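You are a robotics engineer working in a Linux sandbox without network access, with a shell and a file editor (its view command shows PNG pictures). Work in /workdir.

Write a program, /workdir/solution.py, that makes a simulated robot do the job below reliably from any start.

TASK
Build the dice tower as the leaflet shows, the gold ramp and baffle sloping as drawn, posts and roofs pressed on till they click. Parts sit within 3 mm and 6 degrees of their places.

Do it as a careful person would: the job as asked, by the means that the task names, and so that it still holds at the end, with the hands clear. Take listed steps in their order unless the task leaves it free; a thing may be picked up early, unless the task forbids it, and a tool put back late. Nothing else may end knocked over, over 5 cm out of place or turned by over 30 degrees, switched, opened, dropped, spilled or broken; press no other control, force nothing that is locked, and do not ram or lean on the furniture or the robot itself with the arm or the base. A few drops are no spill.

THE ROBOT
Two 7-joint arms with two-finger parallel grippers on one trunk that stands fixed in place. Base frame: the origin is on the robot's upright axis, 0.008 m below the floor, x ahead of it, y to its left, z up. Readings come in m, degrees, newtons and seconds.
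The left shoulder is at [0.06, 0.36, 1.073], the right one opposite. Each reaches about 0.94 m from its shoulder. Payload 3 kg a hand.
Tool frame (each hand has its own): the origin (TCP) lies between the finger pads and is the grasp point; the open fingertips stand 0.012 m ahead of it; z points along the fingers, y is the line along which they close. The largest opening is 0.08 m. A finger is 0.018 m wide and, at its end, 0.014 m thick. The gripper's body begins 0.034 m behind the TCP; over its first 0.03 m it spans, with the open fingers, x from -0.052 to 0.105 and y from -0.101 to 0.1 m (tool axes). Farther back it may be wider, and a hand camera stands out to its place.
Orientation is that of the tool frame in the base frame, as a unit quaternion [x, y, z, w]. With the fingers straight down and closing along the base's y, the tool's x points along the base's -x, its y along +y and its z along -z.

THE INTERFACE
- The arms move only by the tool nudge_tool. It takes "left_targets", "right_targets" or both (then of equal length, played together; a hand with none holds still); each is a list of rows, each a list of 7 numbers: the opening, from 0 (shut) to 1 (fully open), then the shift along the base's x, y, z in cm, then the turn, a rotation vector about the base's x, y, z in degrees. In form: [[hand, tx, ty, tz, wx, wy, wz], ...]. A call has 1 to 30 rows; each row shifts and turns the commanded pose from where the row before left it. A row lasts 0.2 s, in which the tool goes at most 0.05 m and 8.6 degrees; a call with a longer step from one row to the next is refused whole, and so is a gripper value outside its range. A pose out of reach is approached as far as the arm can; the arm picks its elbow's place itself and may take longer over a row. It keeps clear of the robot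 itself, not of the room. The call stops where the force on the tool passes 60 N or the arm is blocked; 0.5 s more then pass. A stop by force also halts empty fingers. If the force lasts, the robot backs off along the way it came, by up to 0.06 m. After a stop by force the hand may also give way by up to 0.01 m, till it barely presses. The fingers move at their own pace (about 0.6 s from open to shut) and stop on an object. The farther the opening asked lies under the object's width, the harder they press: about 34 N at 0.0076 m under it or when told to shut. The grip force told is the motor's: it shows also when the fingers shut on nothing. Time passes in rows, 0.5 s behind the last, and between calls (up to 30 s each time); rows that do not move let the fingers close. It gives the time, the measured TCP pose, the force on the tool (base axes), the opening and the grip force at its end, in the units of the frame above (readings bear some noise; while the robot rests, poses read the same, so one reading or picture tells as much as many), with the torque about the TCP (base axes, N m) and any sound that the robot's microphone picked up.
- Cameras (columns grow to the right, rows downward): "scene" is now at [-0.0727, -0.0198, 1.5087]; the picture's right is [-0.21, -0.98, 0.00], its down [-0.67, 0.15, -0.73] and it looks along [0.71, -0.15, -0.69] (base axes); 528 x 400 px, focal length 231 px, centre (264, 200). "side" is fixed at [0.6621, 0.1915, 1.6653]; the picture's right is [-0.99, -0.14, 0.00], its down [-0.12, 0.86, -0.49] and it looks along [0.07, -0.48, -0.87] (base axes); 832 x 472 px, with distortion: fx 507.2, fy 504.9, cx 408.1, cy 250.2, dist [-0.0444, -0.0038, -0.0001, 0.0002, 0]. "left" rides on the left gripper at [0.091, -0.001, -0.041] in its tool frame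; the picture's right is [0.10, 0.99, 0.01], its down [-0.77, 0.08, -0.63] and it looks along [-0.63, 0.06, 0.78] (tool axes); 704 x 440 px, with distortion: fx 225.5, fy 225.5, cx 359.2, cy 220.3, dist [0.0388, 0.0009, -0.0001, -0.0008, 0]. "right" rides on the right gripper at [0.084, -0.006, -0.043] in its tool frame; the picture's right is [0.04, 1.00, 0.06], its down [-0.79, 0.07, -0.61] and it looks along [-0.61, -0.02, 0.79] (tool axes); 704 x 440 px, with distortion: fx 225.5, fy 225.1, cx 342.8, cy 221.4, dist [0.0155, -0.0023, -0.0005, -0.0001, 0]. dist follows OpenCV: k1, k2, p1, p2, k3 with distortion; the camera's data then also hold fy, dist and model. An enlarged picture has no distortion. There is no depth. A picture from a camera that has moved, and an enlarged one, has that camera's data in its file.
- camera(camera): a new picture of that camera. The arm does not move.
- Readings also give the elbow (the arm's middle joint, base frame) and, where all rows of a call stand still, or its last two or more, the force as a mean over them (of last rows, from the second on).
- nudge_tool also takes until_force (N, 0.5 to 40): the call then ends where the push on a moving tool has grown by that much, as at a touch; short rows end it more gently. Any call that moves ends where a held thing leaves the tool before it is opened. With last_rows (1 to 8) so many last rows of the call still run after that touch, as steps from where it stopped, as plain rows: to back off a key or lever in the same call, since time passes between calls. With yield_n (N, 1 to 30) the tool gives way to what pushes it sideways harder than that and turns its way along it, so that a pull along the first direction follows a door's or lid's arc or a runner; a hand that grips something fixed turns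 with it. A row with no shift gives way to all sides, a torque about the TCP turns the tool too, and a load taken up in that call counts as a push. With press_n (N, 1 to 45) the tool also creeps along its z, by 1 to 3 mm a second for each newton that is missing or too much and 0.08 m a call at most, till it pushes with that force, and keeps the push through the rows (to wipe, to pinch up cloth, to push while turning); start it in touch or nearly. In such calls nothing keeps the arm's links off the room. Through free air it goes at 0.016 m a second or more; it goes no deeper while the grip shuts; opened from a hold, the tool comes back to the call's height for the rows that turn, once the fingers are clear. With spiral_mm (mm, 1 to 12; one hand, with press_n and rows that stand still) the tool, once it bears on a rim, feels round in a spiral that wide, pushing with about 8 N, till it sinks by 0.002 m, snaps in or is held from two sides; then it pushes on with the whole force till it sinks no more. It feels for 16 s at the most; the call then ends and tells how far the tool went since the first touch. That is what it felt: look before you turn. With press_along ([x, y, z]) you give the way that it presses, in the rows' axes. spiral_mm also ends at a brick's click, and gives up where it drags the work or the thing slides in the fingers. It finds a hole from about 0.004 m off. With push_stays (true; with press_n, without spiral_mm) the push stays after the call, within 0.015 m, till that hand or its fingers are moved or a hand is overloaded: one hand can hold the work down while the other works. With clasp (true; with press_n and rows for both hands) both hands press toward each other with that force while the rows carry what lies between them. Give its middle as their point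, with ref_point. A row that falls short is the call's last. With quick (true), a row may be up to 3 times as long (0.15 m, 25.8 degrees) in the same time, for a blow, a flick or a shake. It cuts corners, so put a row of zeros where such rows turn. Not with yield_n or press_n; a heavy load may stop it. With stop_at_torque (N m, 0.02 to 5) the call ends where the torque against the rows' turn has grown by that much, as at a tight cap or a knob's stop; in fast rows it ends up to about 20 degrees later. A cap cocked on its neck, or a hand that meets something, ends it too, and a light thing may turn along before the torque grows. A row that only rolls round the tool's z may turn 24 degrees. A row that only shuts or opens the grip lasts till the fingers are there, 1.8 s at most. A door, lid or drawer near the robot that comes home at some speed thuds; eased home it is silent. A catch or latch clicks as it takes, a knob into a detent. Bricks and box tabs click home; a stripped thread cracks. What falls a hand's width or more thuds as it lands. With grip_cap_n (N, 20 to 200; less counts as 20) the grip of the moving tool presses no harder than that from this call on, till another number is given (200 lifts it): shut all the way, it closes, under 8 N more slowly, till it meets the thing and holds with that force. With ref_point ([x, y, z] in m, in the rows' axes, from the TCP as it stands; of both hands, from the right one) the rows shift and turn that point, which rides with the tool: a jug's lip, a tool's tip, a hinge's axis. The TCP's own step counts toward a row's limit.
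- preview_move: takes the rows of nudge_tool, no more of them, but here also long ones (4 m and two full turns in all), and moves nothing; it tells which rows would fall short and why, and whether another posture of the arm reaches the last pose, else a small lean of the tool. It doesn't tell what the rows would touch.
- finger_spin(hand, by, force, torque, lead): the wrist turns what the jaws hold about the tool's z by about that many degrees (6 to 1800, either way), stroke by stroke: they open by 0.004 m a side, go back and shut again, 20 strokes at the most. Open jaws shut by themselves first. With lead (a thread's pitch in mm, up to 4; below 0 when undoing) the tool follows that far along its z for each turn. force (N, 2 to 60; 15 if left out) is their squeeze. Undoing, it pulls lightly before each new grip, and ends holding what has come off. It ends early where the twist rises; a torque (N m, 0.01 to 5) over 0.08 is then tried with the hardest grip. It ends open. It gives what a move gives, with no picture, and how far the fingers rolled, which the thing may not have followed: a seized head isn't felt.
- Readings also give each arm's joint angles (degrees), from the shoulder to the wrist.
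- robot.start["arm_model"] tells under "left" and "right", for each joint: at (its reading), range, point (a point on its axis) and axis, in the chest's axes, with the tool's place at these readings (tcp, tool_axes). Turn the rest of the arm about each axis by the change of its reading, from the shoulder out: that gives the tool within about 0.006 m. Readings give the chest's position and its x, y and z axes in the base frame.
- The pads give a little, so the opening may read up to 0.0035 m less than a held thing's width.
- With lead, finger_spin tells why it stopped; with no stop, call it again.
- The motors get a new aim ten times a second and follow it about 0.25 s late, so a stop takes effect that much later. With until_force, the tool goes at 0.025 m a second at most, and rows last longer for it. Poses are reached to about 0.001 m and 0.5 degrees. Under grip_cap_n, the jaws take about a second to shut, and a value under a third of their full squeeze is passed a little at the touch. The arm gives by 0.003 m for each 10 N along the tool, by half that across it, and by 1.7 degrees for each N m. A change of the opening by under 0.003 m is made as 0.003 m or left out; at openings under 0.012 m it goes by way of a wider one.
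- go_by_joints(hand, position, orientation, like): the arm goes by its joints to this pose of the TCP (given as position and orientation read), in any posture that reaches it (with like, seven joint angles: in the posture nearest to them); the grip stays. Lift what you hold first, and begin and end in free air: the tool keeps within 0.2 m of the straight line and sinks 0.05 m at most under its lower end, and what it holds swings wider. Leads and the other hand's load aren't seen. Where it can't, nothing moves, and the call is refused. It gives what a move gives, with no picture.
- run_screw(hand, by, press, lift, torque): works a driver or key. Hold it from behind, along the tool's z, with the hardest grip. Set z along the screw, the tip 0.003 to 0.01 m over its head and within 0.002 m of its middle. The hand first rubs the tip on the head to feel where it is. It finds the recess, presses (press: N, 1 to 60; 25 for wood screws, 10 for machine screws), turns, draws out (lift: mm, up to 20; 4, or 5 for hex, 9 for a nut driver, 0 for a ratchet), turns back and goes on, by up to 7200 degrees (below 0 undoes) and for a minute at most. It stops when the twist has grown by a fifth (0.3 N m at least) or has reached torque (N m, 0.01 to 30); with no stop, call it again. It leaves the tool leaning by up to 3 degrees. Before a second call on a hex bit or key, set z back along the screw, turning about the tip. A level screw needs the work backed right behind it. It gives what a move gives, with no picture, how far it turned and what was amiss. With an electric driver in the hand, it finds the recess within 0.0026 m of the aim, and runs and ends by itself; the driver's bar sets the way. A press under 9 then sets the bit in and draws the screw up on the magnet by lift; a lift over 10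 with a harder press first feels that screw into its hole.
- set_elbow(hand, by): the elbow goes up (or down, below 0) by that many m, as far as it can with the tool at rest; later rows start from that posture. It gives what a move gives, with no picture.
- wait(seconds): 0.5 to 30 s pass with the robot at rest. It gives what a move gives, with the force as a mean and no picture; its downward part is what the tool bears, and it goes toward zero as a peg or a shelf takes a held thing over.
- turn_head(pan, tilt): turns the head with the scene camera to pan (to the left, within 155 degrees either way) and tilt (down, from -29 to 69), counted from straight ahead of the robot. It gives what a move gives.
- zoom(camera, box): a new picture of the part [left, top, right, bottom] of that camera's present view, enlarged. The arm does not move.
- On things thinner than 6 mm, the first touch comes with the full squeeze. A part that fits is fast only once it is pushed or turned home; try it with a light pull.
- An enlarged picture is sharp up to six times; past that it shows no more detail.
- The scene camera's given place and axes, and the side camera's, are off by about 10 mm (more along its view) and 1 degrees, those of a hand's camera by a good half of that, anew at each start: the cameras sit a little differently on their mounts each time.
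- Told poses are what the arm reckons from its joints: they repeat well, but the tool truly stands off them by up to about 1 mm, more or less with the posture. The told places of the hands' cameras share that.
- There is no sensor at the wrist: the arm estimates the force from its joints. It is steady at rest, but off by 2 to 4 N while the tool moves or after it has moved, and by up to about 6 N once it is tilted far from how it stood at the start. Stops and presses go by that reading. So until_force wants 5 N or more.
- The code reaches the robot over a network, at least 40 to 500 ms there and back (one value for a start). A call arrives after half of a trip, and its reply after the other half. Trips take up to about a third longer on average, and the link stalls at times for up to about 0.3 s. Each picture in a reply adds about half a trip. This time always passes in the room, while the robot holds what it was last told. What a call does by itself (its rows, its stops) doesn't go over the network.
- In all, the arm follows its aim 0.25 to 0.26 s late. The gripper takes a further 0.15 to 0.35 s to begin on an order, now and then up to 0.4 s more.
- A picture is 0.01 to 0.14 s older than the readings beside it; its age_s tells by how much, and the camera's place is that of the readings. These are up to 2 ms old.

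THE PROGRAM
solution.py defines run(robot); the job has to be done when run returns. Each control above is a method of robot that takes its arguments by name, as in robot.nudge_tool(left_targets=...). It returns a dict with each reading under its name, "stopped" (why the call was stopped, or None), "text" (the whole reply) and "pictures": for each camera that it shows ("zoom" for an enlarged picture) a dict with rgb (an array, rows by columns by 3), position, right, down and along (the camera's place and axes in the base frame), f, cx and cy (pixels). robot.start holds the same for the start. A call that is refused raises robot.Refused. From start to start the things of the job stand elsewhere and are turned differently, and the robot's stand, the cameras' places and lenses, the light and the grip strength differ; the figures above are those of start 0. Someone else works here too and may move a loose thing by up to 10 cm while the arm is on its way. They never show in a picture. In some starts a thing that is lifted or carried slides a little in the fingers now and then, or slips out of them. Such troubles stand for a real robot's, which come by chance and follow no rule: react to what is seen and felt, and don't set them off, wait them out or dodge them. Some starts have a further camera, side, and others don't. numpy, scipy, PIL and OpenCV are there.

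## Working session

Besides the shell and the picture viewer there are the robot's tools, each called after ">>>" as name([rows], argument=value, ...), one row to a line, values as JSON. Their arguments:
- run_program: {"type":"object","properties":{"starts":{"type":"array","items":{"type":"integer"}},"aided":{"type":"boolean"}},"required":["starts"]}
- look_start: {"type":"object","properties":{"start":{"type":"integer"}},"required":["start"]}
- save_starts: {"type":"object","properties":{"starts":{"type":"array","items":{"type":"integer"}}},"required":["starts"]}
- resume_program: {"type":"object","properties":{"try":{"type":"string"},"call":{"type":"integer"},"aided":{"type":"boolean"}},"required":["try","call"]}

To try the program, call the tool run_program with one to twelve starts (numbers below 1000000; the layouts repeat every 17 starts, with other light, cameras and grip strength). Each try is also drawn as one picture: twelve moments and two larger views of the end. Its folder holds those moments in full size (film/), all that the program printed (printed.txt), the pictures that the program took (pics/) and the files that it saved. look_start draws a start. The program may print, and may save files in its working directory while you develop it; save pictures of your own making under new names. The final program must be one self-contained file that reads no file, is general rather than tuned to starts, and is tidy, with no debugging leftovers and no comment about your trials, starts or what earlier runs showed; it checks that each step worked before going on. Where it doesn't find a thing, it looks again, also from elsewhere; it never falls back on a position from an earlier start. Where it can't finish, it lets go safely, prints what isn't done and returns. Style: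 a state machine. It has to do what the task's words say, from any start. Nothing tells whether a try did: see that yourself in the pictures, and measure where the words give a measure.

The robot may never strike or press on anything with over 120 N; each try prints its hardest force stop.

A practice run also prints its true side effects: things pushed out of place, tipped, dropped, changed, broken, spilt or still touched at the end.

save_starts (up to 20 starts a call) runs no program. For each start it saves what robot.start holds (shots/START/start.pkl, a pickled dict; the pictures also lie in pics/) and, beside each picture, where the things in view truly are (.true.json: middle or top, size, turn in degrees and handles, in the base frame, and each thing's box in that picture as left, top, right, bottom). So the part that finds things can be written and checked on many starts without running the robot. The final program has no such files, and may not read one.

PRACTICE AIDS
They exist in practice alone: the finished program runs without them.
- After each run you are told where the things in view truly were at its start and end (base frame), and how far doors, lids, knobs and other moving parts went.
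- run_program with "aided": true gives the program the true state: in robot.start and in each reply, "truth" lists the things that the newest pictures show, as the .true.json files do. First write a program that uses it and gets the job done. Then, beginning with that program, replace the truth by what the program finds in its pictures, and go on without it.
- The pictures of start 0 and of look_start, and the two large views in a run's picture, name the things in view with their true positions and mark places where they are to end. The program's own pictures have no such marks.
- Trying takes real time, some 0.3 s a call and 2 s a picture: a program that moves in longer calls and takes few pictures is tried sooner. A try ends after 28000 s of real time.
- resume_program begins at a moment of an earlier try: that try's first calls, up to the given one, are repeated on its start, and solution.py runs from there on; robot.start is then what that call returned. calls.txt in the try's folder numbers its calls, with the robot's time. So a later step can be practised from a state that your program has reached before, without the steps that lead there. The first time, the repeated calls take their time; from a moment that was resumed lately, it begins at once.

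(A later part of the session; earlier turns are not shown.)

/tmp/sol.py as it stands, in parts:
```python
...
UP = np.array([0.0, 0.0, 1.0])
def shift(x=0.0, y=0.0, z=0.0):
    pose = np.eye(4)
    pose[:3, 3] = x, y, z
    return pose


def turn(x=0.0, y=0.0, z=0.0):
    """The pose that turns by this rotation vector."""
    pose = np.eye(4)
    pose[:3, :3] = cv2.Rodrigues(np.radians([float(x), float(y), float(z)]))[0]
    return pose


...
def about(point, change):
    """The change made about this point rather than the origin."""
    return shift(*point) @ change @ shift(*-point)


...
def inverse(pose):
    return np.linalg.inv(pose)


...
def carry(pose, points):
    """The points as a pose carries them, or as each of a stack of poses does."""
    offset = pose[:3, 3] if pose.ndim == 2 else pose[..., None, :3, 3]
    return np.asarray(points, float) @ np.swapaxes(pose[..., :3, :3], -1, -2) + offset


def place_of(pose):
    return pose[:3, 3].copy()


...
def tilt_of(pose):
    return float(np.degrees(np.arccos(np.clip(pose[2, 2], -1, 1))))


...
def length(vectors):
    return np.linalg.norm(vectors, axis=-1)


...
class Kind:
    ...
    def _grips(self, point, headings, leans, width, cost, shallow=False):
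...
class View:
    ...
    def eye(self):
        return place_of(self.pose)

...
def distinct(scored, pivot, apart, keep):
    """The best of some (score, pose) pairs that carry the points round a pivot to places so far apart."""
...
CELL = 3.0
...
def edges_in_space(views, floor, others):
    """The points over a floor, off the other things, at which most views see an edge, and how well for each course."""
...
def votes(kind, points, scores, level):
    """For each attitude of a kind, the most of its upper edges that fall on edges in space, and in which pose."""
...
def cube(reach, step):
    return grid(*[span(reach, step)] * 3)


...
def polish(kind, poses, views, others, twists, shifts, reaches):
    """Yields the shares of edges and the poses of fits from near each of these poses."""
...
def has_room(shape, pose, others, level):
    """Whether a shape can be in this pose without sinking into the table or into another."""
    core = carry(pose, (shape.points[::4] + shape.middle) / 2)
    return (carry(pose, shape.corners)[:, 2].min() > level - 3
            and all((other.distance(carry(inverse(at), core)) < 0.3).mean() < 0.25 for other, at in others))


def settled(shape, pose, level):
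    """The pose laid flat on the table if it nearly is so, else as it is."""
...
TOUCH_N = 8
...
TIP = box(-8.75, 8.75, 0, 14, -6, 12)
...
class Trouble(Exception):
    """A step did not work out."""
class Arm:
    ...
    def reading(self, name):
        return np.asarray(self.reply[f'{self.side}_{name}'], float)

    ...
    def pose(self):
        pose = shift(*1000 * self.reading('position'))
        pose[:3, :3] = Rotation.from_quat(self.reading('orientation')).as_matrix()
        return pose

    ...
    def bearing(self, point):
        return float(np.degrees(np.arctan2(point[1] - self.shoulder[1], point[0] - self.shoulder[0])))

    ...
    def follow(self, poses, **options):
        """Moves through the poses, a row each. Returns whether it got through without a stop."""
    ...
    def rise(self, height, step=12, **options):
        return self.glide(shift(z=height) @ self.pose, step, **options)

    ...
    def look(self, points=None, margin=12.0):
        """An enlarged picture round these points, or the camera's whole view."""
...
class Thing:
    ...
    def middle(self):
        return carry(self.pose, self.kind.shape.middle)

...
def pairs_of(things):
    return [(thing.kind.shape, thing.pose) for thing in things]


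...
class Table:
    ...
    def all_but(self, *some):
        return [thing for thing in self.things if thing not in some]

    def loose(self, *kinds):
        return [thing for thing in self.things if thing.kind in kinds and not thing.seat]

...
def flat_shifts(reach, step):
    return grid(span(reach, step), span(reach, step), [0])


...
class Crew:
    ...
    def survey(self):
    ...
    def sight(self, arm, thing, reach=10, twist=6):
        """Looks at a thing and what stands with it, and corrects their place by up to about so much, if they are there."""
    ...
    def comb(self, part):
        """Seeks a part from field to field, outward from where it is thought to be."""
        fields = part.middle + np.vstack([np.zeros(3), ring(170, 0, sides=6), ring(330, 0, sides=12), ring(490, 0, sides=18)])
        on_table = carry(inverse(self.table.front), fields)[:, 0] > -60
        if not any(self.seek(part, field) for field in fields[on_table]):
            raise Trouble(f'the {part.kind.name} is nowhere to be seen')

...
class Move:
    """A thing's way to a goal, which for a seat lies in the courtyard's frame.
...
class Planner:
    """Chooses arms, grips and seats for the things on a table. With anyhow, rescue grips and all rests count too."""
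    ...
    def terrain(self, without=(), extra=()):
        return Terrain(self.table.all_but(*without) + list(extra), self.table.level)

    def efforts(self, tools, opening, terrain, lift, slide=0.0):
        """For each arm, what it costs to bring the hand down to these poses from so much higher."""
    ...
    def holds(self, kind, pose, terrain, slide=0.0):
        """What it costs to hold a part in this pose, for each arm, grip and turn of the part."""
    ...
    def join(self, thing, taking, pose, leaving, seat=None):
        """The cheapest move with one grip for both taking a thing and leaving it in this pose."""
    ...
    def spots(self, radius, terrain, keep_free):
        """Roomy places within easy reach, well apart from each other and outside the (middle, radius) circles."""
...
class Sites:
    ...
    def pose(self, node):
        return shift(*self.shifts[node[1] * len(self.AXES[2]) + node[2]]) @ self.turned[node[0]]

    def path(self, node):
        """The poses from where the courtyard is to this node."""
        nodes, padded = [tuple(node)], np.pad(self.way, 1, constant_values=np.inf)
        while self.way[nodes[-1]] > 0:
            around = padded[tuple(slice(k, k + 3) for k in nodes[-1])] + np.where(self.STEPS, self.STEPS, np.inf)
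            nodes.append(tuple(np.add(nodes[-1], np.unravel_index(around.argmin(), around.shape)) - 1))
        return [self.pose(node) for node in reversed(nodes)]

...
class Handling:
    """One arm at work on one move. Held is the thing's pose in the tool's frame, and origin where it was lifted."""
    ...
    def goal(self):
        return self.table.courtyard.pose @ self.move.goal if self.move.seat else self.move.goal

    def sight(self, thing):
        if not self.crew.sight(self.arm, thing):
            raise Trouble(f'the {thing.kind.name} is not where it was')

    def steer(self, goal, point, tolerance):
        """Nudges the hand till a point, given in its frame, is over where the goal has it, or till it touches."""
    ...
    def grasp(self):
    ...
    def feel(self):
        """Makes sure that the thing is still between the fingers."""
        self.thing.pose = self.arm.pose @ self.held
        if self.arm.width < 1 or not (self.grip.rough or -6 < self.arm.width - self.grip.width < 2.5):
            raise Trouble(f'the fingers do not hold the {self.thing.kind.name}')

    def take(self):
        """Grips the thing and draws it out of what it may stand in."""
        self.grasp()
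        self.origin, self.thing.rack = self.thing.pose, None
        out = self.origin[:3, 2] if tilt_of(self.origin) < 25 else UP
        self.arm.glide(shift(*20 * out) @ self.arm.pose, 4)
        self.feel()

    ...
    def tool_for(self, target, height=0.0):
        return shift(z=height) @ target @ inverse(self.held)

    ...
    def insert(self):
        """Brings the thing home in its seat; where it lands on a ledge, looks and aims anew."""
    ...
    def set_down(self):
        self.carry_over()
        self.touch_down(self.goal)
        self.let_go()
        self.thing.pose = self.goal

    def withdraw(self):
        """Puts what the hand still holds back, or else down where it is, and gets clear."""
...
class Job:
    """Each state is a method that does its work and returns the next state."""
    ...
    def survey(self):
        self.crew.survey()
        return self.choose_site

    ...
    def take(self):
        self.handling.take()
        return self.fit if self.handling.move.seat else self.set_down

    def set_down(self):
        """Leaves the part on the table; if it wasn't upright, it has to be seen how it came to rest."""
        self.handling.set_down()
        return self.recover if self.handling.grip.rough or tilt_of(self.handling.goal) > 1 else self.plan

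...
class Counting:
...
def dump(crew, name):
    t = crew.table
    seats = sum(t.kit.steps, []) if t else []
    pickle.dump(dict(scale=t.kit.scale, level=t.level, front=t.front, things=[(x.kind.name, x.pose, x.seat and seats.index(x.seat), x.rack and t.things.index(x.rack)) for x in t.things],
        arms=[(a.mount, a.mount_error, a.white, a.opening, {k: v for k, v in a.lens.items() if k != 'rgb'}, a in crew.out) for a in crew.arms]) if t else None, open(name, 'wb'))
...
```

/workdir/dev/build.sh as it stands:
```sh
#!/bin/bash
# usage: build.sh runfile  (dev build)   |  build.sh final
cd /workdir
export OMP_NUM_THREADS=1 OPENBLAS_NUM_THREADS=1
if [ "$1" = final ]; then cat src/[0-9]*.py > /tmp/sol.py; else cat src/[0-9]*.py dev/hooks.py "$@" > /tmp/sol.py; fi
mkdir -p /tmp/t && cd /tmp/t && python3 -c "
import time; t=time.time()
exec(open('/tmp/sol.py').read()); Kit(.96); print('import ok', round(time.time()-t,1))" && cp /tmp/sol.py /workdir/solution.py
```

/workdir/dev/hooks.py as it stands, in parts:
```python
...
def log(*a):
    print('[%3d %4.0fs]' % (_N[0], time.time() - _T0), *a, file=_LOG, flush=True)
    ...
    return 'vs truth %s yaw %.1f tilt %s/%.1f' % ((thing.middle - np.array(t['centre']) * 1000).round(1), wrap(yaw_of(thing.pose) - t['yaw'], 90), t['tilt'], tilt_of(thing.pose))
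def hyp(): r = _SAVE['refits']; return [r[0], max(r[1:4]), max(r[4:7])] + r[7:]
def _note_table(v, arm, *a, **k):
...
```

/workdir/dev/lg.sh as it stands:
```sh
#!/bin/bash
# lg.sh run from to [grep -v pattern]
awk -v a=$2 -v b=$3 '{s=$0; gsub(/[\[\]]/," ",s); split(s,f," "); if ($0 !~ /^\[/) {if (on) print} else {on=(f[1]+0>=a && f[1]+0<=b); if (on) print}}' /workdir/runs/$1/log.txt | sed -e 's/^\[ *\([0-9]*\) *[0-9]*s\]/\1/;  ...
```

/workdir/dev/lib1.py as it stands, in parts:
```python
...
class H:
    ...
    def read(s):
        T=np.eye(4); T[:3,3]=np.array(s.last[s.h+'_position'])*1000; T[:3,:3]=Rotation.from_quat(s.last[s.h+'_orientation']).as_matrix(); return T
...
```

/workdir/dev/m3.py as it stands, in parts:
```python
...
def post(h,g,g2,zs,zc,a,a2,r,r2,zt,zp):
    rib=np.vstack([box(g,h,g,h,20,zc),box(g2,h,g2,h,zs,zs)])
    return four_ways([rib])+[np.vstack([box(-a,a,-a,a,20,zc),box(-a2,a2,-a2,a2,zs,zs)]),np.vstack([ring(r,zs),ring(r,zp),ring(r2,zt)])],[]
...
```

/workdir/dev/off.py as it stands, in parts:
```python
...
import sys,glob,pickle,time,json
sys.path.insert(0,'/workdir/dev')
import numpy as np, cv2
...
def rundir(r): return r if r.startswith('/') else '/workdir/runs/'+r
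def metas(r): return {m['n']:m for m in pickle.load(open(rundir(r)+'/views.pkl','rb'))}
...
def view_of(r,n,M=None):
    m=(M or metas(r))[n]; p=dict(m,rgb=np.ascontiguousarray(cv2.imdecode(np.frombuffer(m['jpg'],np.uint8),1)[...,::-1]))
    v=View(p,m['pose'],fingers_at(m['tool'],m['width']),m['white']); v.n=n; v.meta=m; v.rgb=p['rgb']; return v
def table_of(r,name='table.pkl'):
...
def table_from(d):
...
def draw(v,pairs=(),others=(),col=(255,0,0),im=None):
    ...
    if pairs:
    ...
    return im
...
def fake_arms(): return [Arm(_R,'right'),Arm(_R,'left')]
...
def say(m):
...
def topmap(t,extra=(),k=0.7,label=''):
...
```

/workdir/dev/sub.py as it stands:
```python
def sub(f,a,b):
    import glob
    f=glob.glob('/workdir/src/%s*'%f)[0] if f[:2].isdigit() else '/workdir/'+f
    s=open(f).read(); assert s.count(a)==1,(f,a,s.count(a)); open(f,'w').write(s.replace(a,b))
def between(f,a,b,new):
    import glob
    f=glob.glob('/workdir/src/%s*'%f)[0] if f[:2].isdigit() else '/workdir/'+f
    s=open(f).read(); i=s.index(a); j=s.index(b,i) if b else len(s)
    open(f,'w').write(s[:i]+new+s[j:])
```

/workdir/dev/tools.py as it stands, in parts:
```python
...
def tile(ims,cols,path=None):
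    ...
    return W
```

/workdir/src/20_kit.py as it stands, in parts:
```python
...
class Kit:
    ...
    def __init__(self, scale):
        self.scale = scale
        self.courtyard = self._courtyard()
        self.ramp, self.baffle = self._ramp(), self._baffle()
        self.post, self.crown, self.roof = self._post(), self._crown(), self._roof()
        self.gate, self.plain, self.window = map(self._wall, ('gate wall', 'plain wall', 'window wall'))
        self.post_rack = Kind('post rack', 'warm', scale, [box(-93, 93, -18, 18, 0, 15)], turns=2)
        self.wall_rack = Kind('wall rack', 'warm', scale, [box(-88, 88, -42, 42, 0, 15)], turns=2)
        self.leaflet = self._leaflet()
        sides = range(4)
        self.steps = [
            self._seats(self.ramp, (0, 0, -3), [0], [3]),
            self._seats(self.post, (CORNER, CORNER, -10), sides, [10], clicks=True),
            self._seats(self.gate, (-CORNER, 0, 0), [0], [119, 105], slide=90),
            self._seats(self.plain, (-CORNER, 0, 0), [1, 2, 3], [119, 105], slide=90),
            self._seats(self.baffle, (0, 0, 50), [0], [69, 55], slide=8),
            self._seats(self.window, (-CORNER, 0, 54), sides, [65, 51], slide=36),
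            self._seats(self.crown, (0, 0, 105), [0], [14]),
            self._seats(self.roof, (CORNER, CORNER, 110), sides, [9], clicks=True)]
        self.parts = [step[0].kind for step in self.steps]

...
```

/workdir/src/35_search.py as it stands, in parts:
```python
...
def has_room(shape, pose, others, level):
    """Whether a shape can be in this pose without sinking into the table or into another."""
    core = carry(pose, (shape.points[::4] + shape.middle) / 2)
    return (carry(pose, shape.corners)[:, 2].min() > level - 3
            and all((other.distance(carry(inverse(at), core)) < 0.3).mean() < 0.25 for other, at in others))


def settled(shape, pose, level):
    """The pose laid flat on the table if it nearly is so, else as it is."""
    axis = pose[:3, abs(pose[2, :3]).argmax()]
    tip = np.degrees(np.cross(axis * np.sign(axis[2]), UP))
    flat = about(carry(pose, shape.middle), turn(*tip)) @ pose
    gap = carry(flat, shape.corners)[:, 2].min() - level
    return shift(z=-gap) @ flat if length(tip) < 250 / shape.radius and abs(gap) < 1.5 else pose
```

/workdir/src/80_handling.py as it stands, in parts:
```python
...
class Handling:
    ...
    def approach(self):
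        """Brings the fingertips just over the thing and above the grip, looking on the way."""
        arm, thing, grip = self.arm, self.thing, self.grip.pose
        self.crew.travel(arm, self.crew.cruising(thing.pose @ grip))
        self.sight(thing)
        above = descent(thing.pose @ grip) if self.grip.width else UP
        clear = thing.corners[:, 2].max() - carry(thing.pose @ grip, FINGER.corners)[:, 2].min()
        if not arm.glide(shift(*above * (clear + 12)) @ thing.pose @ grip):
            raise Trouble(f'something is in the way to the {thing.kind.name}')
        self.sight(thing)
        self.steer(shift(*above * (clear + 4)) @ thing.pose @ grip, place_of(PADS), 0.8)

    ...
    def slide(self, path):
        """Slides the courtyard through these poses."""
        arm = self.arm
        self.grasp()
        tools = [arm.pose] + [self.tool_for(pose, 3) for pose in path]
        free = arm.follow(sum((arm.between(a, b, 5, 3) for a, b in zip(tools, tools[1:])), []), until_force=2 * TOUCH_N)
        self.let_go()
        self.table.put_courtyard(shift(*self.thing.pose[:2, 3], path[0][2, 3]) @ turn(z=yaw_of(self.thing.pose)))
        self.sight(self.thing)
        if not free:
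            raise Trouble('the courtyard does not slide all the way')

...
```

View /tmp/v.png

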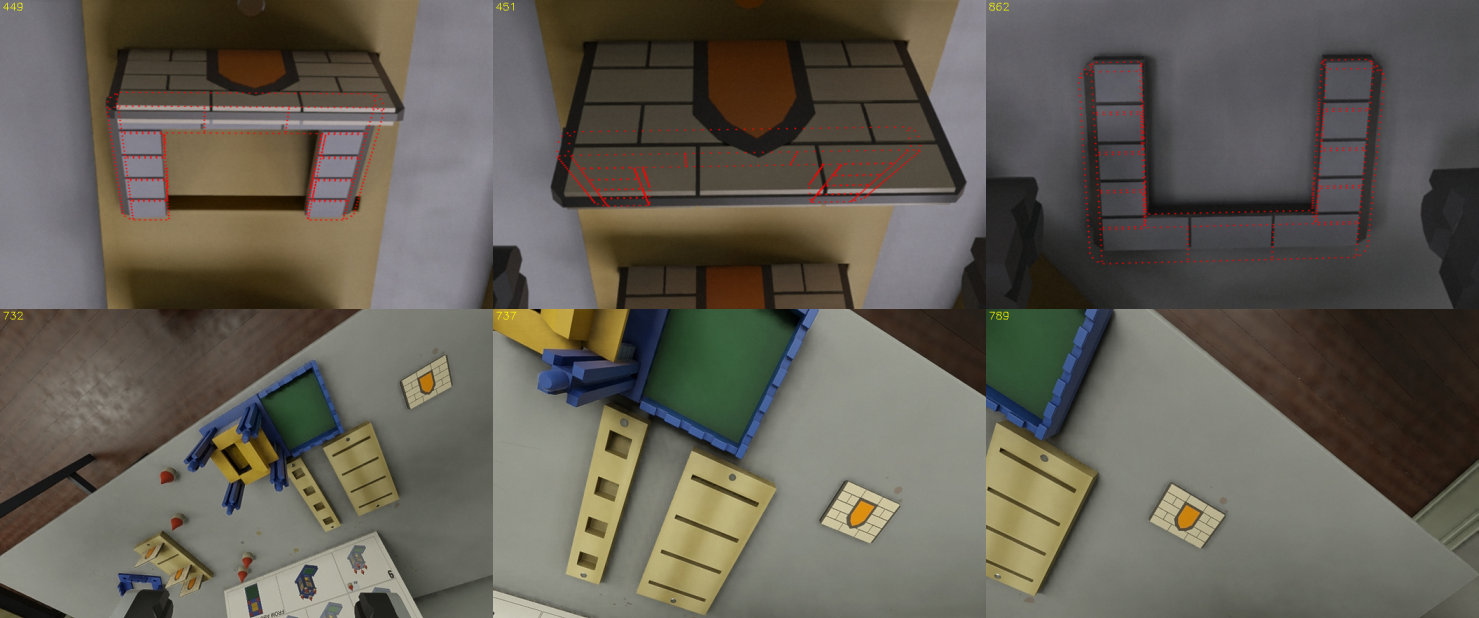

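```bash
cd /workdir && python3 dev/tr.py 023_start1 863 869; python3 dev/tr.py 023_start1 989 994;  python3 dev/tr.py 023_start1 1048 1054; dev/lg.sh 023_start1 1040 1053; grep "court " runs/023_start1/log.txt | cut -c1-200; grep -c "left the tool" runs/*_start1/log.txt; cat > /tmp/a.py <<'E'
import sys; sys.path.insert(0,'/workdir/dev')
from off import *
r='023_start9'; M=metas(r)
ns=[n for n in sorted(M) if 785<n<=797]; views=[view_of(r,n,M) for n in ns]; t=table_from(M[ns[0]]['table'])
thing=max(t.loose(t.kit.window),key=lambda x:x.middle[2]); kind=thing.kind
print(t.level,[x for x in M[ns[0]]['truth'] if x['name']=='window wall' and x['tilt']>5], [x for x in M[ns[0]]['truth'] if 'court' in x['name']], t.courtyard.middle)
others=pairs_of(t.all_but(thing)); middle=np.r_[622,245,t.level]
pts,sc=edges_in_space(views,middle+flat_shifts(130,CELL/2),others)
near=length(pts[:,:2]-[677,234])<45; print(len(pts),near.sum(),np.histogram(pts[near,2]-t.level,np.arange(0,20,1.5))[0])
voted=list(votes(kind,pts,sc,t.level)); best=sorted(voted,key=lambda v:-v[0])[:5]
for s,p in best: print(s,carry(p,kind.shape.middle),tilt_of(p))
poses=distinct(voted,kind.shape.middle,9,8)
for s,p in polish(kind,poses,views,others,[np.eye(4)],cube(12,1.5),(3,2,1.4,1,.7)): print(round(s,2),carry(p,kind.shape.middle),round(tilt_of(p)),carry(p,kind.shape.corners)[:,2].min()-t.level,has_room(kind.shape,p,others,t.level))
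E
python3 /tmp/a.py | head -30
```

```text
863 l 3 0.92 [-2.2 1.6 -8.4 -0. -0. -0. ] -> [788.8 260.5 761.3] [3.5, -0.3, -1.3] 73.6 3143.4
864 l 5 0.92 [ 0.2 0.6 -13.5 0.1 0. 0. ] -> [789.4 262. 750.1] [2.0, 0.4, 0.1] 73.6 3145.6 long as the tool got
865 l 1 0.92 [ 0. 0. 0.5 -0. -0. -0. ] -> [789.4 261.9 750.1] [2.0, 0.3, 0.5] 73.6 3146.7
866 l 3 0.0 [0. 0. 0. 0. 0. 0.] -> [789.4 261.9 750.1] [2.2, 0.5, 0.0] 63.4 3149.1
867 l 5 0.0 [ 0. 0. 20. -0. -0. -0.] -> [789.6 261.7 770.3] [1.1, 0.0, -0.2] 63.4 3151.1
868 l 24 0.0 [ 6.9 70.2 137.4 1.5 -4.8 -90.1] -> [788.6 261.4 861.9] [3.1, 0.9, -0.2] 8.0 3153.0 now the measured one
869 l 7 0.0 [ 0.8 0.5 45.9 -0.2 -0.1 0. ] -> [789.1 261.7 907.8] [0.9, -0.9, 0.5] 0.0 3155.3
989 l 5 0.92 [ 0.3 0.1 -12.9 -0.1 0. -0.1] -> [782.9 307.5 750.3] [4.2, -0.3, 3.9] 73.1 3602.5
990 l 1 0.92 [ 0. 0. 0.5 -0. 0. -0. ] -> [782.9 307.6 750.3] [4.2, -0.7, 2.5] 73.1 3603.7
991 l 3 0.0 [0. 0. 0. 0. 0. 0.] -> [783. 307.6 750.3] [3.4, 0.0, 2.4] 63.4 3606.1
992 l 5 0.0 [ 0. 0. 20. -0. 0. -0.] -> [782.9 307.1 768.4] [3.2, -2.6, -2.0] 63.4 3608.1
993 l 28 0.0 [-173.5 -340.7 191.6 -92.1 17.6 21.9] -> [782.8 308.1 887.8] [5.3, -1.6, -1.4] 13.4 3610.1 now the measured one
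994 l 6 0.0 [ 0.2 -0.5 20.7 0.2 0.2 0.3] -> [782.8 307.7 908.7] [3.5, -0.5, -2.3] 0.0 3612.2
1048 l 3 0.92 [ 0. 1.7 -8.2 -0. -0.1 -0. ] -> [785. 309.4 761.9] [4.1, -2.6, -1.0] 73.7 3822.5
1049 l 5 0.92 [ -0.1 -0. -12.9 0.1 -0.1 0.2] -> [784.8 310.1 750.6] [5.4, 1.9, 3.4] 73.9 3824.4
1050 l 1 0.92 [ 0. 0. 0.5 -0. 0. -0. ] -> [784.8 310.1 750.6] [5.5, 1.9, 2.9] 73.9 3825.6
1051 l 3 0.0 [0. 0. 0. 0. 0. 0.] -> [785.2 309.7 750.6] [3.4, 0.6, 2.6] 63.5 3828.0
1052 l 5 0.0 [ 0. 0. 20. -0. 0. 0.] -> [785.2 309.7 769. ] [3.2, -1.8, -3.0] 63.5 3829.8
1053 l 27 0.0 [-175.7 -343.5 189.5 -91.4 13.5 19.2] -> [784.5 309.7 934.6] [3.3, -1.8, -2.5] 13.4 3832.2 now the measured one
1054 l 6 0.0 [ 0.7 0. -26.1 0.4 0. 0.3] -> [785.5 309.4 908.9] [3.9, -0.7, -1.4] 0.0 3834.3
1040 sight roof [-0.62 0.24 -0. 0.45] 0.77 [0.78] 
1043 sight baffle [0.23 -0.01 0.04 0.03] 0.79 [0.79] T [1.8 -0.8 0.2] yaw -0.4 tilt 0/0.0
1043 CHOOSE_SITE 
1043 TAKE gate wall by left width 64 lean +45 cost 18.2 [-37. 0. 0.] shallow
1045 sight gate wall [-0.16 -0.34 1.58 -0.] 0.59 [0.64] T [-1. -0.8 4.3] yaw 40.7 tilt 90/90.0
1047 sight gate wall [0.43 -0.01 -1.07 0.] 0.58 [0.58] T [-0.5 0.2 3.8] yaw 41.0 tilt 90/90.0
1051 grasped width 63.5/64.4 [2.12 0. -2.66 0. -0.51 0.] [3.4 0.6 2.6]
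1053 ! heard: thud | stopped in row 7 (left hand): the held thing left the tool; the commanded pose is now the measured one
1053 carry_over TROUBLE the fingers do not hold the gate wall shares [0.58 0.44 0.41]
1053 TROUBLE the fingers do not hold the gate wall
1053 RECOVER 
[ 21   48s] court at [823.2 -42.8 757.8] yaw -0.1 tilt 0.0 [0.31 0.31]
[ 29   78s] court True [827.9 -42.  751.7] yaw -0.1 tilt 0.0 scale 0.9764 level 736.03 [ 4.62 -1.85 -9.54] [ 0.21 -0.35 -0.11] [0.93 0.89 0.86 0.9  0.85 0.81 0.79]
runs/013_start1/log.txt:0
runs/016_start1/log.txt:0
runs/020_start1/log.txt:0
runs/023_start1/log.txt:3
737.0160616159875 [{'name': 'window wall', 'centre': [0.677, 0.234, 0.738], 'size': [0.066, 0.004, 0.05], 'yaw': 92.0, 'tilt': 90, 'foot_top_z': [0.736, 0.74]}] [{'name': 'tower courtyard', 'centre': [0.613, -0.003, 0.751], 'size': [0.112, 0.202, 0.03], 'yaw': 179.0, 'tilt': 0, 'foot_top_z': [0.736, 0.766]}] [611.3   -1.69 753.25]
13279 10462 [  0 866 802 692 569 447 446 422 392 371 319 260 226]
192 [674.93 234.93 743.02] 88.3268927555763
190 [674.93 234.93 743.02] 93.06839384503068
183 [674.93 234.93 743.02] 93.06839384503068
182 [674.93 234.93 743.02] 88.3268927555763
180 [677.93 234.93 746.02] 97.83108343591246
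0.78 [677.21 234.48 735.87] 93 -5.881871930834677 False
0.78 [677.01 235.01 733.7 ] 89 -7.144934211875693 False
0.77 [677.07 233.55 736.09] 91 -5.099876884796572 False
0.77 [677.22 233.47 733.87] 90 -6.132639062024737 False
0.75 [676.82 235.32 735.9 ] 90 -5.306595704074198 False
0.79 [677.43 233.8  734.83] 92 -5.465018411169012 False
0.79 [677.2  234.49 735.76] 93 -6.270851519888765 False
0.78 [677.21 234.5  735.83] 93 -6.122815671462263 False
0.72 [677.14 234.66 735.85] 87 -6.589093069004775 False
0.72 [677.16 234.71 736.02] 87 -6.251735633111366 False
0.78 [677.12 234.35 735.07] 89 -4.659337441086905 False
0.77 [676.98 234.34 735.3 ] 90 -3.9287248992951618 False
0.76 [676.88 233.91 734.14] 89 -6.8494582989911805 False
0.78 [677.02 234.44 735.37] 87 -6.629304181371253 False
0.75 [677.28 233.71 736.53] 89 -4.860308334658384 False
0.73 [677.32 234.83 736.47] 86 -4.711029893912382 False
0.74 [676.93 235.09 736.17] 93 -6.476762988137352 False
0.72 [677.03 234.8  735.95] 95 -7.43265192579679 False
0.43 [679.5  233.36 737.13] 106 -11.534093063879254 False
0.41 [670.84 234.68 738.92] 106 -8.197745549455703 False
0.4 [680.97 234.85 739.23] 106 -8.340474108306921 False
```

```bash
cd /workdir && for f in runs/0{17,18,19,20,21,23}_*/log.txt; do awk -v r=$(echo $f | cut -d/ -f2) '/TAKE .*shallow/ {on=1; c=0; sub(/^\[ */,""); printf "%s %s | ", r, $0; next} on && /grasped|in hand|TROUBLE|seated|CLICK|left the tool/ {s=$0; sub(/^\[[^]]*\] */,"",s); printf "%s | ", substr(s,1,62); c++; if (c>=2) {on=0; print ""}}' $f; done | sed 's/  */ /g; s/aside \[[^]]*\] yaw [-0-9.]* //' | cut -c1-230; echo; grep -h "grasped width 6[0-9]" runs/021*/log.txt | awk '{print $(5)}' | head -20 | tr '\n' ' '; echo; grep -h "in hand" runs/020_start1/log.txt runs/023_start1/log.txt | sed 's/  */ /g' | cut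 -c12-70 | awk '{printf "%s; ", $0}' | cut -c1-1800
```

```text
023_start1 287 1811s] TAKE post by left width 18 lean -85 cost 26.9 tilt 90.0 shallow | grasped width 16.9/17.6 [ 0.75 0. -3.16 0. -0.13 0. ] | in hand [-0.24 -0.41 -0.34 -0.07 0.5 0. ] [0.41, 0.6, 0.63 | 
023_start1 353 2133s] TAKE post by left width 18 lean +45 cost 11.3 [ 37. 37. -10.] shallow | grasped width 17.5/17.6 [ 2.28 -0. -1.59 -0. 0.15 0. ] | in hand [ 2.46 0.21 6.28 -0.02 0.21 -0. ] [0.73, 0.8, 0.89 | 
023_start1 447 2500s] TAKE gate wall by left width 64 lean -60 cost 26.0 [-37. 0. 0.] shallow | grasp TROUBLE the gate wall is not where it was shares [0.31 0 | TROUBLE the gate wall is not where it was | 
023_start1 496 2770s] TAKE gate wall by left width 64 lean -60 cost 26.0 [-37. 0. 0.] shallow | grasp TROUBLE the gate wall is not where it was shares [0.36 0 | TROUBLE the gate wall is not where it was | 
023_start1 545 2994s] TAKE gate wall by left width 64 lean -60 cost 25.8 [-37. 0. 0.] shallow | grasp TROUBLE the gate wall is not where it was shares [0.3 0 | TROUBLE the gate wall is not where it was | 
023_start1 594 3218s] TAKE gate wall by left width 64 lean -60 cost 25.7 [-37. 0. 0.] shallow | grasp TROUBLE the gate wall is not where it was shares [0.37 0 | TROUBLE the gate wall is not where it was | 
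023_start1 643 3443s] TAKE gate wall by left width 64 lean -60 cost 25.9 [-37. 0. 0.] shallow | grasp TROUBLE the gate wall is not where it was shares [0.32 0 | TROUBLE the gate wall is not where it was | 
023_start1 692 3664s] TAKE gate wall by left width 64 lean -60 cost 25.9 [-37. 0. 0.] shallow | grasp TROUBLE the gate wall is not where it was shares [0.29 0 | TROUBLE the gate wall is not where it was | 
023_start1 741 3887s] TAKE gate wall by left width 64 lean -60 cost 25.9 [-37. 0. 0.] shallow | grasp TROUBLE the gate wall is not where it was shares [0.3 0. | TROUBLE the gate wall is not where it was | 
023_start1 790 4114s] TAKE gate wall by left width 64 lean -60 cost 54.7 tilt 0.0 shallow | grasped width 63.5/64.4 [-0.33 -0. -3.7 -0. -0.2 -0. ] | in hand [-4.53 -0.02 5.62 -0.14 7.01 0.01] [0.51, 0.7, 0.89 | 
023_start1 858 4377s] TAKE gate wall by left width 64 lean +75 cost 63.4 tilt 90.0 shallow | grasped width 63.4/64.4 [ 0.65 0. -2.57 0. 0.04 0. ] | ! stopped in row 4 (left hand): the held thing left the tool; | 
023_start1 919 4614s] TAKE gate wall by left width 64 lean +80 cost 61.5 tilt 90.0 shallow | grasped width 63.5/64.4 [-0.37 0. -1.34 0. 0.08 0. ] | in hand [-0.52 -0.56 -1.02 0.11 0.16 0. ] [0.82, 0.76, 0.6 | 
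023_start1 983 4868s] TAKE gate wall by left width 64 lean +45 cost 16.4 [-37. 0. 0.] shallow | grasped width 63.4/64.4 [ 2.27 0. -1.89 0. 0.2 0. ] | ! stopped in row 5 (left hand): the held thing left the tool; | 
023_start1 1043 5077s] TAKE gate wall by left width 64 lean +45 cost 18.2 [-37. 0. 0.] shallow | grasped width 63.5/64.4 [ 2.12 0. -2.66 0. -0.51 0. ] | ! heard: thud | stopped in row 7 (left hand): the held thing l | 
023_start1 1104 5278s] TAKE gate wall by left width 64 lean -90 cost 60.4 tilt 90.0 shallow | grasp TROUBLE the gate wall is not where it was shares [0.47 0 | TROUBLE the gate wall is not where it was | 
023_start9 328 2162s] TAKE post by right width 18 lean +90 cost 24.5 tilt 90.0 shallow | grasped width 17.8/17.9 [-0.1 -0. -1.43 0. 0.41 -0. ] | in hand [ 0.22 -0.05 -1.57 -0.01 0.38 -0. ] [0.84, 0.84, 0.8 | 
023_start9 390 2466s] TAKE post by right width 18 lean +90 cost 24.2 tilt 90.0 shallow | grasped width 17.8/17.9 [ 0.68 -0. -1.21 0. 0.11 -0. ] | in hand [ 0.79 -0.06 -1.39 -0.01 0.18 -0. ] [0.82, 0.78, 0.8 | 
023_start9 452 2752s] TAKE post by right width 18 lean +45 cost 11.1 [-38. 38. -10.] shallow | grasped width 17.8/17.9 [ 1.11 -0. -1.24 -0. -0.12 -0. ] | in hand [ 0.63 0.09 -0.9 0.09 -0.3 -0. ] [0.94, 0.84, 0.9 | 

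61.1/61.9 61.1/61.9 62.8/63.3 64.7/65.6 63.2/63.8 60.9/61.5 62.2/62.7 62.2/62.7 62.2/62.7 61.7/62.3 61.1/62.0 60.4/62.0 62.4/63.4 62.3/63.4 63.8/64.5 63.7/64.5 65.0/65.9 
 in hand [ 0.25 -0.29 0.39 0.06 -0.53 0. ] [0.86, 0.84, 0.8;  in hand [-0.16 -0.07 0.05 0.1 -0.35 0. ] [0.89, 0.88, 0.89;  in hand [ 0.07 -0.28 1.9 0.05 0.22 0. ] [0.79, 0.88, 0.89];  in hand [-0.4 0.05 -0.4 -0.05 0.04 -0. ] [0.76, 0.74, 0.87;  in hand [-0.24 -0.41 -0.34 -0.07 0.5 0. ] [0.41, 0.6, 0.63;  in hand [ 2.46 0.21 6.28 -0.02 0.21 -0. ] [0.73, 0.8, 0.89;  in hand [-4.53 -0.02 5.62 -0.14 7.01 0.01] [0.51, 0.7, 0.8;  in hand [-0.52 -0.56 -1.02 0.11 0.16 0. ] [0.82, 0.76, 0.6; 
```

```bash
cd /workdir && python3 - <<'E'
import sys; sys.path.insert(0,'/workdir/dev')
from sub import *
sub('dev/hooks.py',"return [r[0], max(r[1:4]), max(r[4:7])] + r[7:]","return [r[0], max(r[1:4]), max(r[4:7])] + r[7:] if len(r) > 4 else r")
sub('80',"""        tools = [arm.pose] + [self.tool_for(pose, 3) for pose in path]
        free = arm.follow(sum((arm.between(a, b, 5, 3) for a, b in zip(tools, tools[1:])), []), until_force=2 * TOUCH_N)""",
"""        arm.rise(4, 2)
        tools = [arm.pose] + [self.tool_for(pose, 4) for pose in path]
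        free = arm.follow(sum((arm.between(a, b, 5, 3) for a, b in zip(tools, tools[1:])), []), until_force=3 * TOUCH_N)""")
sub('80',"""        self.sight(thing)
        self.steer(shift(*above""","""        if not (self.crew.sight(arm, thing) or thing.stray):
            raise Trouble(f'the {thing.kind.name} has been moved')
        self.steer(shift(*above""")
sub('35',"> level - 3\n","> level - 9\n")
between('35','def settled',None,'''def settled(shape, pose, level):
    """The pose laid flat on the table if it nearly is so, else kept from sinking into it."""
    axis = pose[:3, abs(pose[2, :3]).argmax()]
    tip = np.degrees(np.cross(axis * np.sign(axis[2]), UP))
    flat = about(carry(pose, shape.middle), turn(*tip)) @ pose
    gap, flat_gap = (carry(each, shape.corners)[:, 2].min() - level for each in (pose, flat))
    if length(tip) < 250 / shape.radius and flat_gap < 3.5:
        return shift(z=-flat_gap) @ flat
    return shift(z=max(-gap, 0)) @ pose
''')
from off import *
ims=[]
for r in ('023_start6','023_start12','023_start13'):
    M=metas(r); t=table_of(r); post=[x for x in t.loose(t.kit.post) if not x.rack][0]
    print(r,post.middle,tilt_of(post.pose),t.level,post.pose[:3,:3].round(2).tolist())
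    ims.append(topmap(t,k=0.9,label=r)[:440,250:954])
for r,n in (('023_start6',430),('023_start12',322),('023_start13',200)):
    M=metas(r)
    import re
    n=int(re.findall(r'\[ *(\d+) +\d+s\] +SEEK post [^\n]*yaw[^\n]*vs truth',open(rundir(r)+'/log.txt').read())[-1]); ks=sorted(M); n=ks[ks.index(n)-3]
    ims.append(draw(view_of(r,n,M)))
tile([cv2.resize(i,None,fx=.75,fy=.75,interpolation=cv2.INTER_AREA) for i in ims],3,'/tmp/v.png')
E
cat dev/t_rescue.py
```

```text
023_start6 [859.65 -52.13 755.01] 89.99999998898971 745.7864155675403 [[-0.24, 0.0, 0.97], [-0.97, 0.0, -0.24], [-0.0, -1.0, 0.0]]
023_start12 [878.44  -6.62 742.73] 89.99999986442559 734.0011914224465 [[0.46, 0.0, -0.89], [0.89, 0.0, 0.46], [0.0, -1.0, 0.0]]
023_start13 [743.07  -4.66 755.28] 89.99999895307222 746.7097256576994 [[0.1, -0.0, -0.99], [0.99, -0.0, 0.1], [-0.0, -1.0, 0.0]]
_args=__import__('sys').argv[1:]; __import__('sys').argv[1:]=[]
exec(open('/workdir/dev/t_site.py').read())
C=pickle.load(open('/workdir/dev/cases.pkl','rb'))
def scene(k):
    c=C[k]; first=[x for x in C if x['run']==c['run']][0]
    now=table_from(c['table']); x0=now.things[c['index']]
    M=metas(c['run']); n=max(n for n in M if n<first['views'][0]); t=table_from(M[n]['table'])
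    prev=table_from(M[max(n for n in M if n<c['views'][0])]['table']); was=prev.things[c['index']]
    x=min(t.loose(x0.kind),key=lambda y:length(y.middle-was.middle)); home=x.middle; x.pose,x.rack,x.stray=x0.pose,None,True
    pts=carry(x.pose,x.kind.shape.points); sh=t.kit.courtyard.shape
    if min(sh.distance(carry(inverse(p),pts)).min() for p in (c['site'],t.courtyard.pose))>2: t.put_courtyard(c['site'])
    for r in t.loose(t.kit.roof):
        if r is not x and sh.distance(carry(inverse(t.courtyard.pose),[r.middle]))[0]<15: r.pose=shift(0,-260)@r.pose
    while t.open_seats()[0].kind is not x.kind: t.put_in(t.loose(t.open_seats()[0].kind)[0],t.open_seats()[0])
    for y in sorted(t.loose(x.kind),key=lambda y:y.middle[0]):
        if y is not x and y.middle[0]<home[0]-5:
            t.put_in(y,min(t.open_seats(),key=lambda s:-(t.courtyard.pose@s.pose)[0,3]))
    return t,x
def rescue(t,x):
    out=[]
    for _ in range(12):
        if x.seat: return out
        m=next((m for m in Planner(arms,t).proposals() if m.arm),None)
        if m is None: break
        out.append(('*' if m.thing is x else '')+say(m)[0 if m.thing.kind is not x.kind else 3:]+('' if m.seat else '>drag' if not m.grip.width else '>snatch%.0f'%tilt_of(m.goal) if m.grip.rough else '>%.0f'%tilt_of(m.goal)))
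        m.thing.rack=None
        if m.seat: t.put_in(m.thing,m.seat)
        else:
            m.thing.pose=m.goal
            y=m.thing
            if 1<tilt_of(m.goal)<45 or m.grip.rough:
                ax=m.goal[:3,abs(m.goal[2,:3]).argmax()]; ax=ax*np.sign(ax[2]); p=about(y.middle,turn(*unit(np.cross(ax,UP))*np.degrees(np.arccos(min(ax[2],1)))))@m.goal
                if y.kind.name=='roof' and tilt_of(p)>45: p=shift(*y.middle)@turn(z=np.degrees(np.arctan2(p[1,2],p[0,2])))@y.kind.rests[-1]
                y.pose=p; y.pose=shift(z=t.level-y.corners[:,2].min())@p
                if m.grip.rough:
                    path=Sites(Planner(arms,t)).best_path(); t.put_courtyard(path[-1])
                    if len(path)>1: out.append('>slide')
    return out+['STUCK']
for k in ([k for k in range(len(C)) if C[k]['ok'] and k%2==int(_args[1])] if _args[:1]==['half'] else map(int,_args)):
    t,x=scene(k); t0=time.time()
    if tilt_of(x.pose)<3 and _args[0]=='half': continue
    head='%d %s t%.0f h%.0f r%.0f:'%(k,x.kind.name[:2],tilt_of(x.pose),x.middle[2]-t.level,min(length((x.middle-a.shoulder)[:2]) for a in arms))
    print(head,*[s for s in rescue(t,x) if s[0] in '*S' or '>' in s],'%.0fs'%(time.time()-t0),flush=True)
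```

View /tmp/v.png

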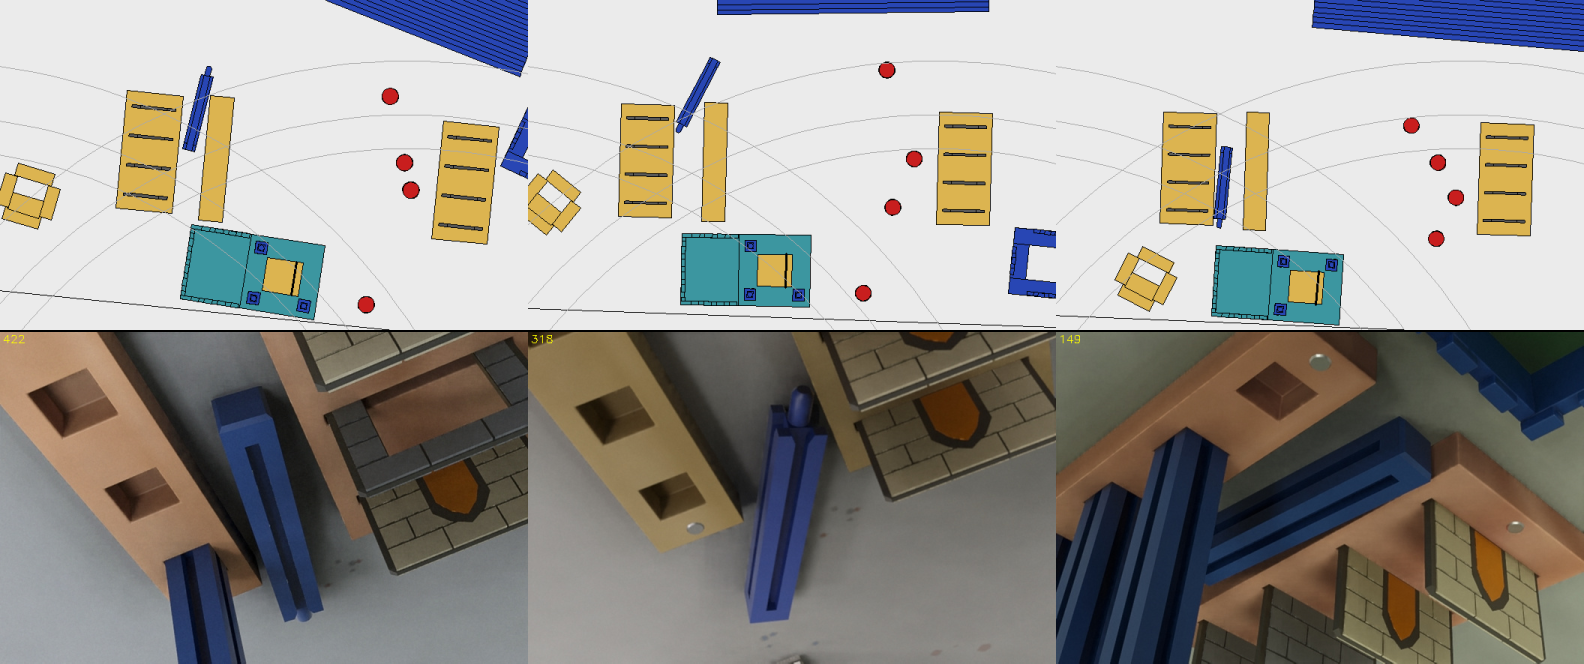

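```bash
cd /workdir && for f in runs/0{13,15,16,19,20,21,23}_*/log.txt; do awk -v r=$(echo $f | cut -d/ -f2) '/TAKE|MOVE/ {last=$0; n++} /FORCED/ {forced=1; next} /left the tool/ {s=last; sub(/^\[[^]]*\] */,"",s); split($0,a,"]"); print r, "take#" n, a[1], substr(s,1,60), substr(a[2],5,40)}' $f; done | sed 's/  */ /g' | cut -c1-170; ls -d runs/0{13,15,16,19,20,21}_* | wc -l; for f in runs/0{16,19,21,23}_*/log.txt; do python3 - $f <<'E'
import sys,re
s=open(sys.argv[1]).read(); v=[[float(x) for x in m.split()] for m in re.findall(r'in hand \[([^\]]*)\]',s)]
big=['%.0f'%((a[0]**2+a[2]**2)**.5) for a in v if (a[0]**2+a[2]**2)**.5>3.0]
print(sys.argv[1].split('/')[1],len(v),'slides',','.join(big),'out',s.count('left the tool'),end=' | ')
E
done
```

```text
015_start5 take#2 [133 264s TAKE post by right width 17 lean +0 cost 0.0 [-37. -37. -10. ! stops so far: 1 | stopped in row 4 (ri
016_start2 take#1 [130 764s TAKE ramp by left width 48 lean +0 cost 0.0 [ 0. 0. -3.] ! stopped in row 4 (left hand): the held
016_start8 take#7 [281 947s TAKE plain wall by left width 4 lean +0 cost 0.2 [ -0. -37. ! stopped in row 5 (left hand): the held
019_start16 take#7 [267 555s TAKE plain wall by right width 4 lean +0 cost 0.6 [ -0. -35. ! stopped in row 6 (right hand): the hel
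019_start16 take#10 [375 807s TAKE plain wall by right width 4 lean +0 cost 0.7 [ 0. 35. ! stopped in row 3 (right hand): the hel
019_start2 take#9 [326 754s TAKE plain wall by right width 63 lean -25 cost 8.1 [ -0. -3 ! stopped in row 5 (right hand): the hel
019_start4 take#21 [545 1084s TAKE crown by right width 6 lean +0 cost 0.0 [ 0. 0. 103. ! stopped in row 5 (right hand): the hel
019_start4 take#22 [593 1266s TAKE crown by right width 6 lean +0 cost 0.0 [ 0. 0. 103. ! heard: thud | stopped in row 18 (right
019_start8 take#5 [223 509s TAKE post by right width 17 lean +15 cost 1.9 [ 37. 37. -10 ! stopped in row 4 (right hand): the hel
021_start23 take#7 [244 839s TAKE gate wall by left width 66 lean +15 cost 5.3 [-38. 0. ! heard: thud | stopped in row 7 (left h
021_start30 take#13 [450 1926s TAKE window wall by right width 4 lean +0 cost 0.0 [-36. 0 ! stopped in row 6 (right hand): the hel
023_start1 take#18 [868 4409s TAKE gate wall by left width 64 lean +75 cost 63.4 aside [80 ! stopped in row 4 (left hand): the held
023_start1 take#20 [993 4896s TAKE gate wall by left width 64 lean +45 cost 16.4 [-37. 0 ! stopped in row 5 (left hand): the held
023_start1 take#21 [1053 5105s TAKE gate wall by left width 64 lean +45 cost 18.2 [-37. 0 ! heard: thud | stopped in row 7 (left h
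52
016_start1 4 slides  out 0 | 016_start10 19 slides 6,3 out 0 | 016_start11 20 slides  out 0 | 016_start12 0 slides  out 0 | 016_start13 14 slides  out 0 | 016_start14 19 slides  out 0 | 016_start15 1 slides 4 out 0 | 016_start16 13 slides  out 0 | 016_start2 0 slides  out 1 | 016_start3 21 slides  out 0 | 016_start7 13 slides 7 out 0 | 016_start8 6 slides  out 1 | 019_start16 19 slides  out 2 | 019_start2 19 slides 7 out 1 | 019_start4 25 slides  out 2 | 019_start8 4 slides  out 1 | 021_start20 20 slides 3 out 0 | 021_start22 19 slides 4 out 0 | 021_start23 6 slides 13 out 1 | 021_start24 19 slides 17,10 out 0 | 021_start25 19 slides  out 0 | 021_start27 20 slides  out 0 | 021_start28 20 slides  out 0 | 021_start29 19 slides 7 out 0 | 021_start30 12 slides 7 out 1 | 021_start31 19 slides 22 out 0 | 021_start32 21 slides 6,4 out 0 | 021_start43 19 slides  out 0 | 023_start1 8 slides 7,7 out 3 | 023_start11 20 slides  out 0 | 023_start12 4 slides  out 0 | 023_start13 4 slides  out 0 | 023_start3 4 slides  out 0 | 023_start6 5 slides  out 0 | 023_start7 3 slides 19 out 0 | 023_start9 12 slides  out 0 | 
```

```bash
cd /workdir && cat > dev/x_flat.py <<'E'
def run(robot):
    robot = Counting(robot)
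    job = _SAVE['job'] = Job(robot); crew = _SAVE['crew'] = job.crew
    try:
        crew.survey(); t = crew.table; kit = t.kit; P = Planner(crew.arms, t, True); moves = []
        for w in sorted(t.loose(kit.plain, kit.window), key=lambda w: w.middle[0])[:3]:
            ter = P.terrain([w]); taking = P.holds(w.kind, w.pose, ter)
            for spot in P.spots(45, ter, []):
                for a, arm in enumerate(crew.arms):
                    pose = shift(*spot) @ turn(z=arm.bearing(spot) + 180) @ w.kind.rests[1]
                    leaving = P.holds(w.kind, pose, ter, 8); leaving[1 - a] = np.inf
                    tools = np.array([shift(z=3) @ pose @ g.pose for z in (44, 25) for g in w.kind._grips((0, 0, z), (0,), (45, 65, 90), 66, 0, True)])
                    if P.efforts(tools, 75, ter, 160)[a].max() < np.inf: moves.append(P.join(w, taking, pose, leaving))
        m = min(moves, key=lambda m: m.cost); log(say(m)); w, arm = m.thing, m.arm
        h = job.handling = Handling(crew, m); h.take(); h.set_down(); w.stray = True
        for z, lean, how in [(44, 45, ''), (25, 45, ''), (25, 90, ''), (44, 75, ''), (44, 45, 'soft'), (44, 45, 'slow'), (32, 45, ''), (44, 45, '')]:
            g = next(w.kind._grips((0, 0, z), (0,), (lean,), 66, 0, True))
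            cands = [replace(g, pose=tw @ g.pose) for tw in w.kind.turns]
            g = min(cands, key=lambda g: (w.pose @ g.pose)[2, 2])
            if P.efforts((shift(z=3) @ w.pose @ g.pose)[None], 75, P.terrain([w]), 160)[crew.arms.index(arm)].max() == np.inf: log('skip', z, lean); continue
            log('TRIAL', z, lean, how)
            h = job.handling = Handling(crew, Move(0, w, None, arm, g, m.goal))
            try:
                arm.follow([arm.pose], grip_cap_n=20 if how == 'soft' else 200)
                h.grasp(); at = arm.pose; h.origin = w.pose
                log('  tcp over level %.1f' % (at[2, 3] - t.level), 'tip %.1f' % (carry(at, TIP)[:, 2].min() - t.level))
                def report(name):
                    arm.look(); tr = [x for x in _SAVE['truth'] if 'wall' in x['name'] and 'rack' not in x['name']]
                    tr = min(tr, key=lambda x: length(np.array(x['centre']) * 1000 - place_of(arm.pose)))
                    log('  ', name, 'w %.1f' % arm.width, 'in tool', carry(inverse(arm.pose), np.array(tr['centre']) * 1000).round(1), 'tilt', tr['tilt'], 'F', arm.reading('grasp_force')); h.feel()
                report('shut'); arm.rise(20, 4); report('20')
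                arm.rise(140, 7 if how == 'slow' else 28); report('160')
                robot.wait(seconds=10); report('waited')
                h.set_down()
            except Trouble as e:
                log('TROUBLE', e); h.withdraw(); crew.comb(w)
    except Exception as e:
        log(traceback.format_exc()); print(repr(e))
    pickle.dump(_SAVE['trace'], open('trace.pkl', 'wb')); pickle.dump(_SAVE['views'], open('views.pkl', 'wb'))
E
python3 - <<'E'
import sys; sys.path.insert(0,'/workdir/dev')
from off import *
arms=fake_arms()
for r in ('023_start1','023_start9','023_start11'):
    d=pickle.load(open(rundir(r)+'/states.pkl','rb')); t=table_from(d[min(d)]); kit=t.kit; P=Planner(arms,t,True); moves=[]
    for w in sorted(t.loose(kit.plain, kit.window), key=lambda w: w.middle[0])[:3]:
        ter = P.terrain([w]); taking = P.holds(w.kind, w.pose, ter)
        for spot in P.spots(45, ter, []):
            for a, arm in enumerate(arms):
                pose = shift(*spot) @ turn(z=arm.bearing(spot) + 180) @ w.kind.rests[1]
                leaving = P.holds(w.kind, pose, ter, 8); leaving[1 - a] = np.inf
                tools = np.array([shift(z=3) @ pose @ g.pose for z in (44, 25) for g in w.kind._grips((0, 0, z), (0,), (45, 65, 90), 66, 0, True)])
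                if P.efforts(tools, 75, ter, 160)[a].max() < np.inf: moves.append(P.join(w, taking, pose, leaving))
    m=min(moves,key=lambda m:m.cost); print(r,len(moves),say(m),m.goal[:3,3])
E
dev/build.sh dev/x_flat.py
```

```text
import ok 2.7Traceback (most recent call last):
  File "<stdin>", line 14, in <module>
ValueError: min() iterable argument is empty
```

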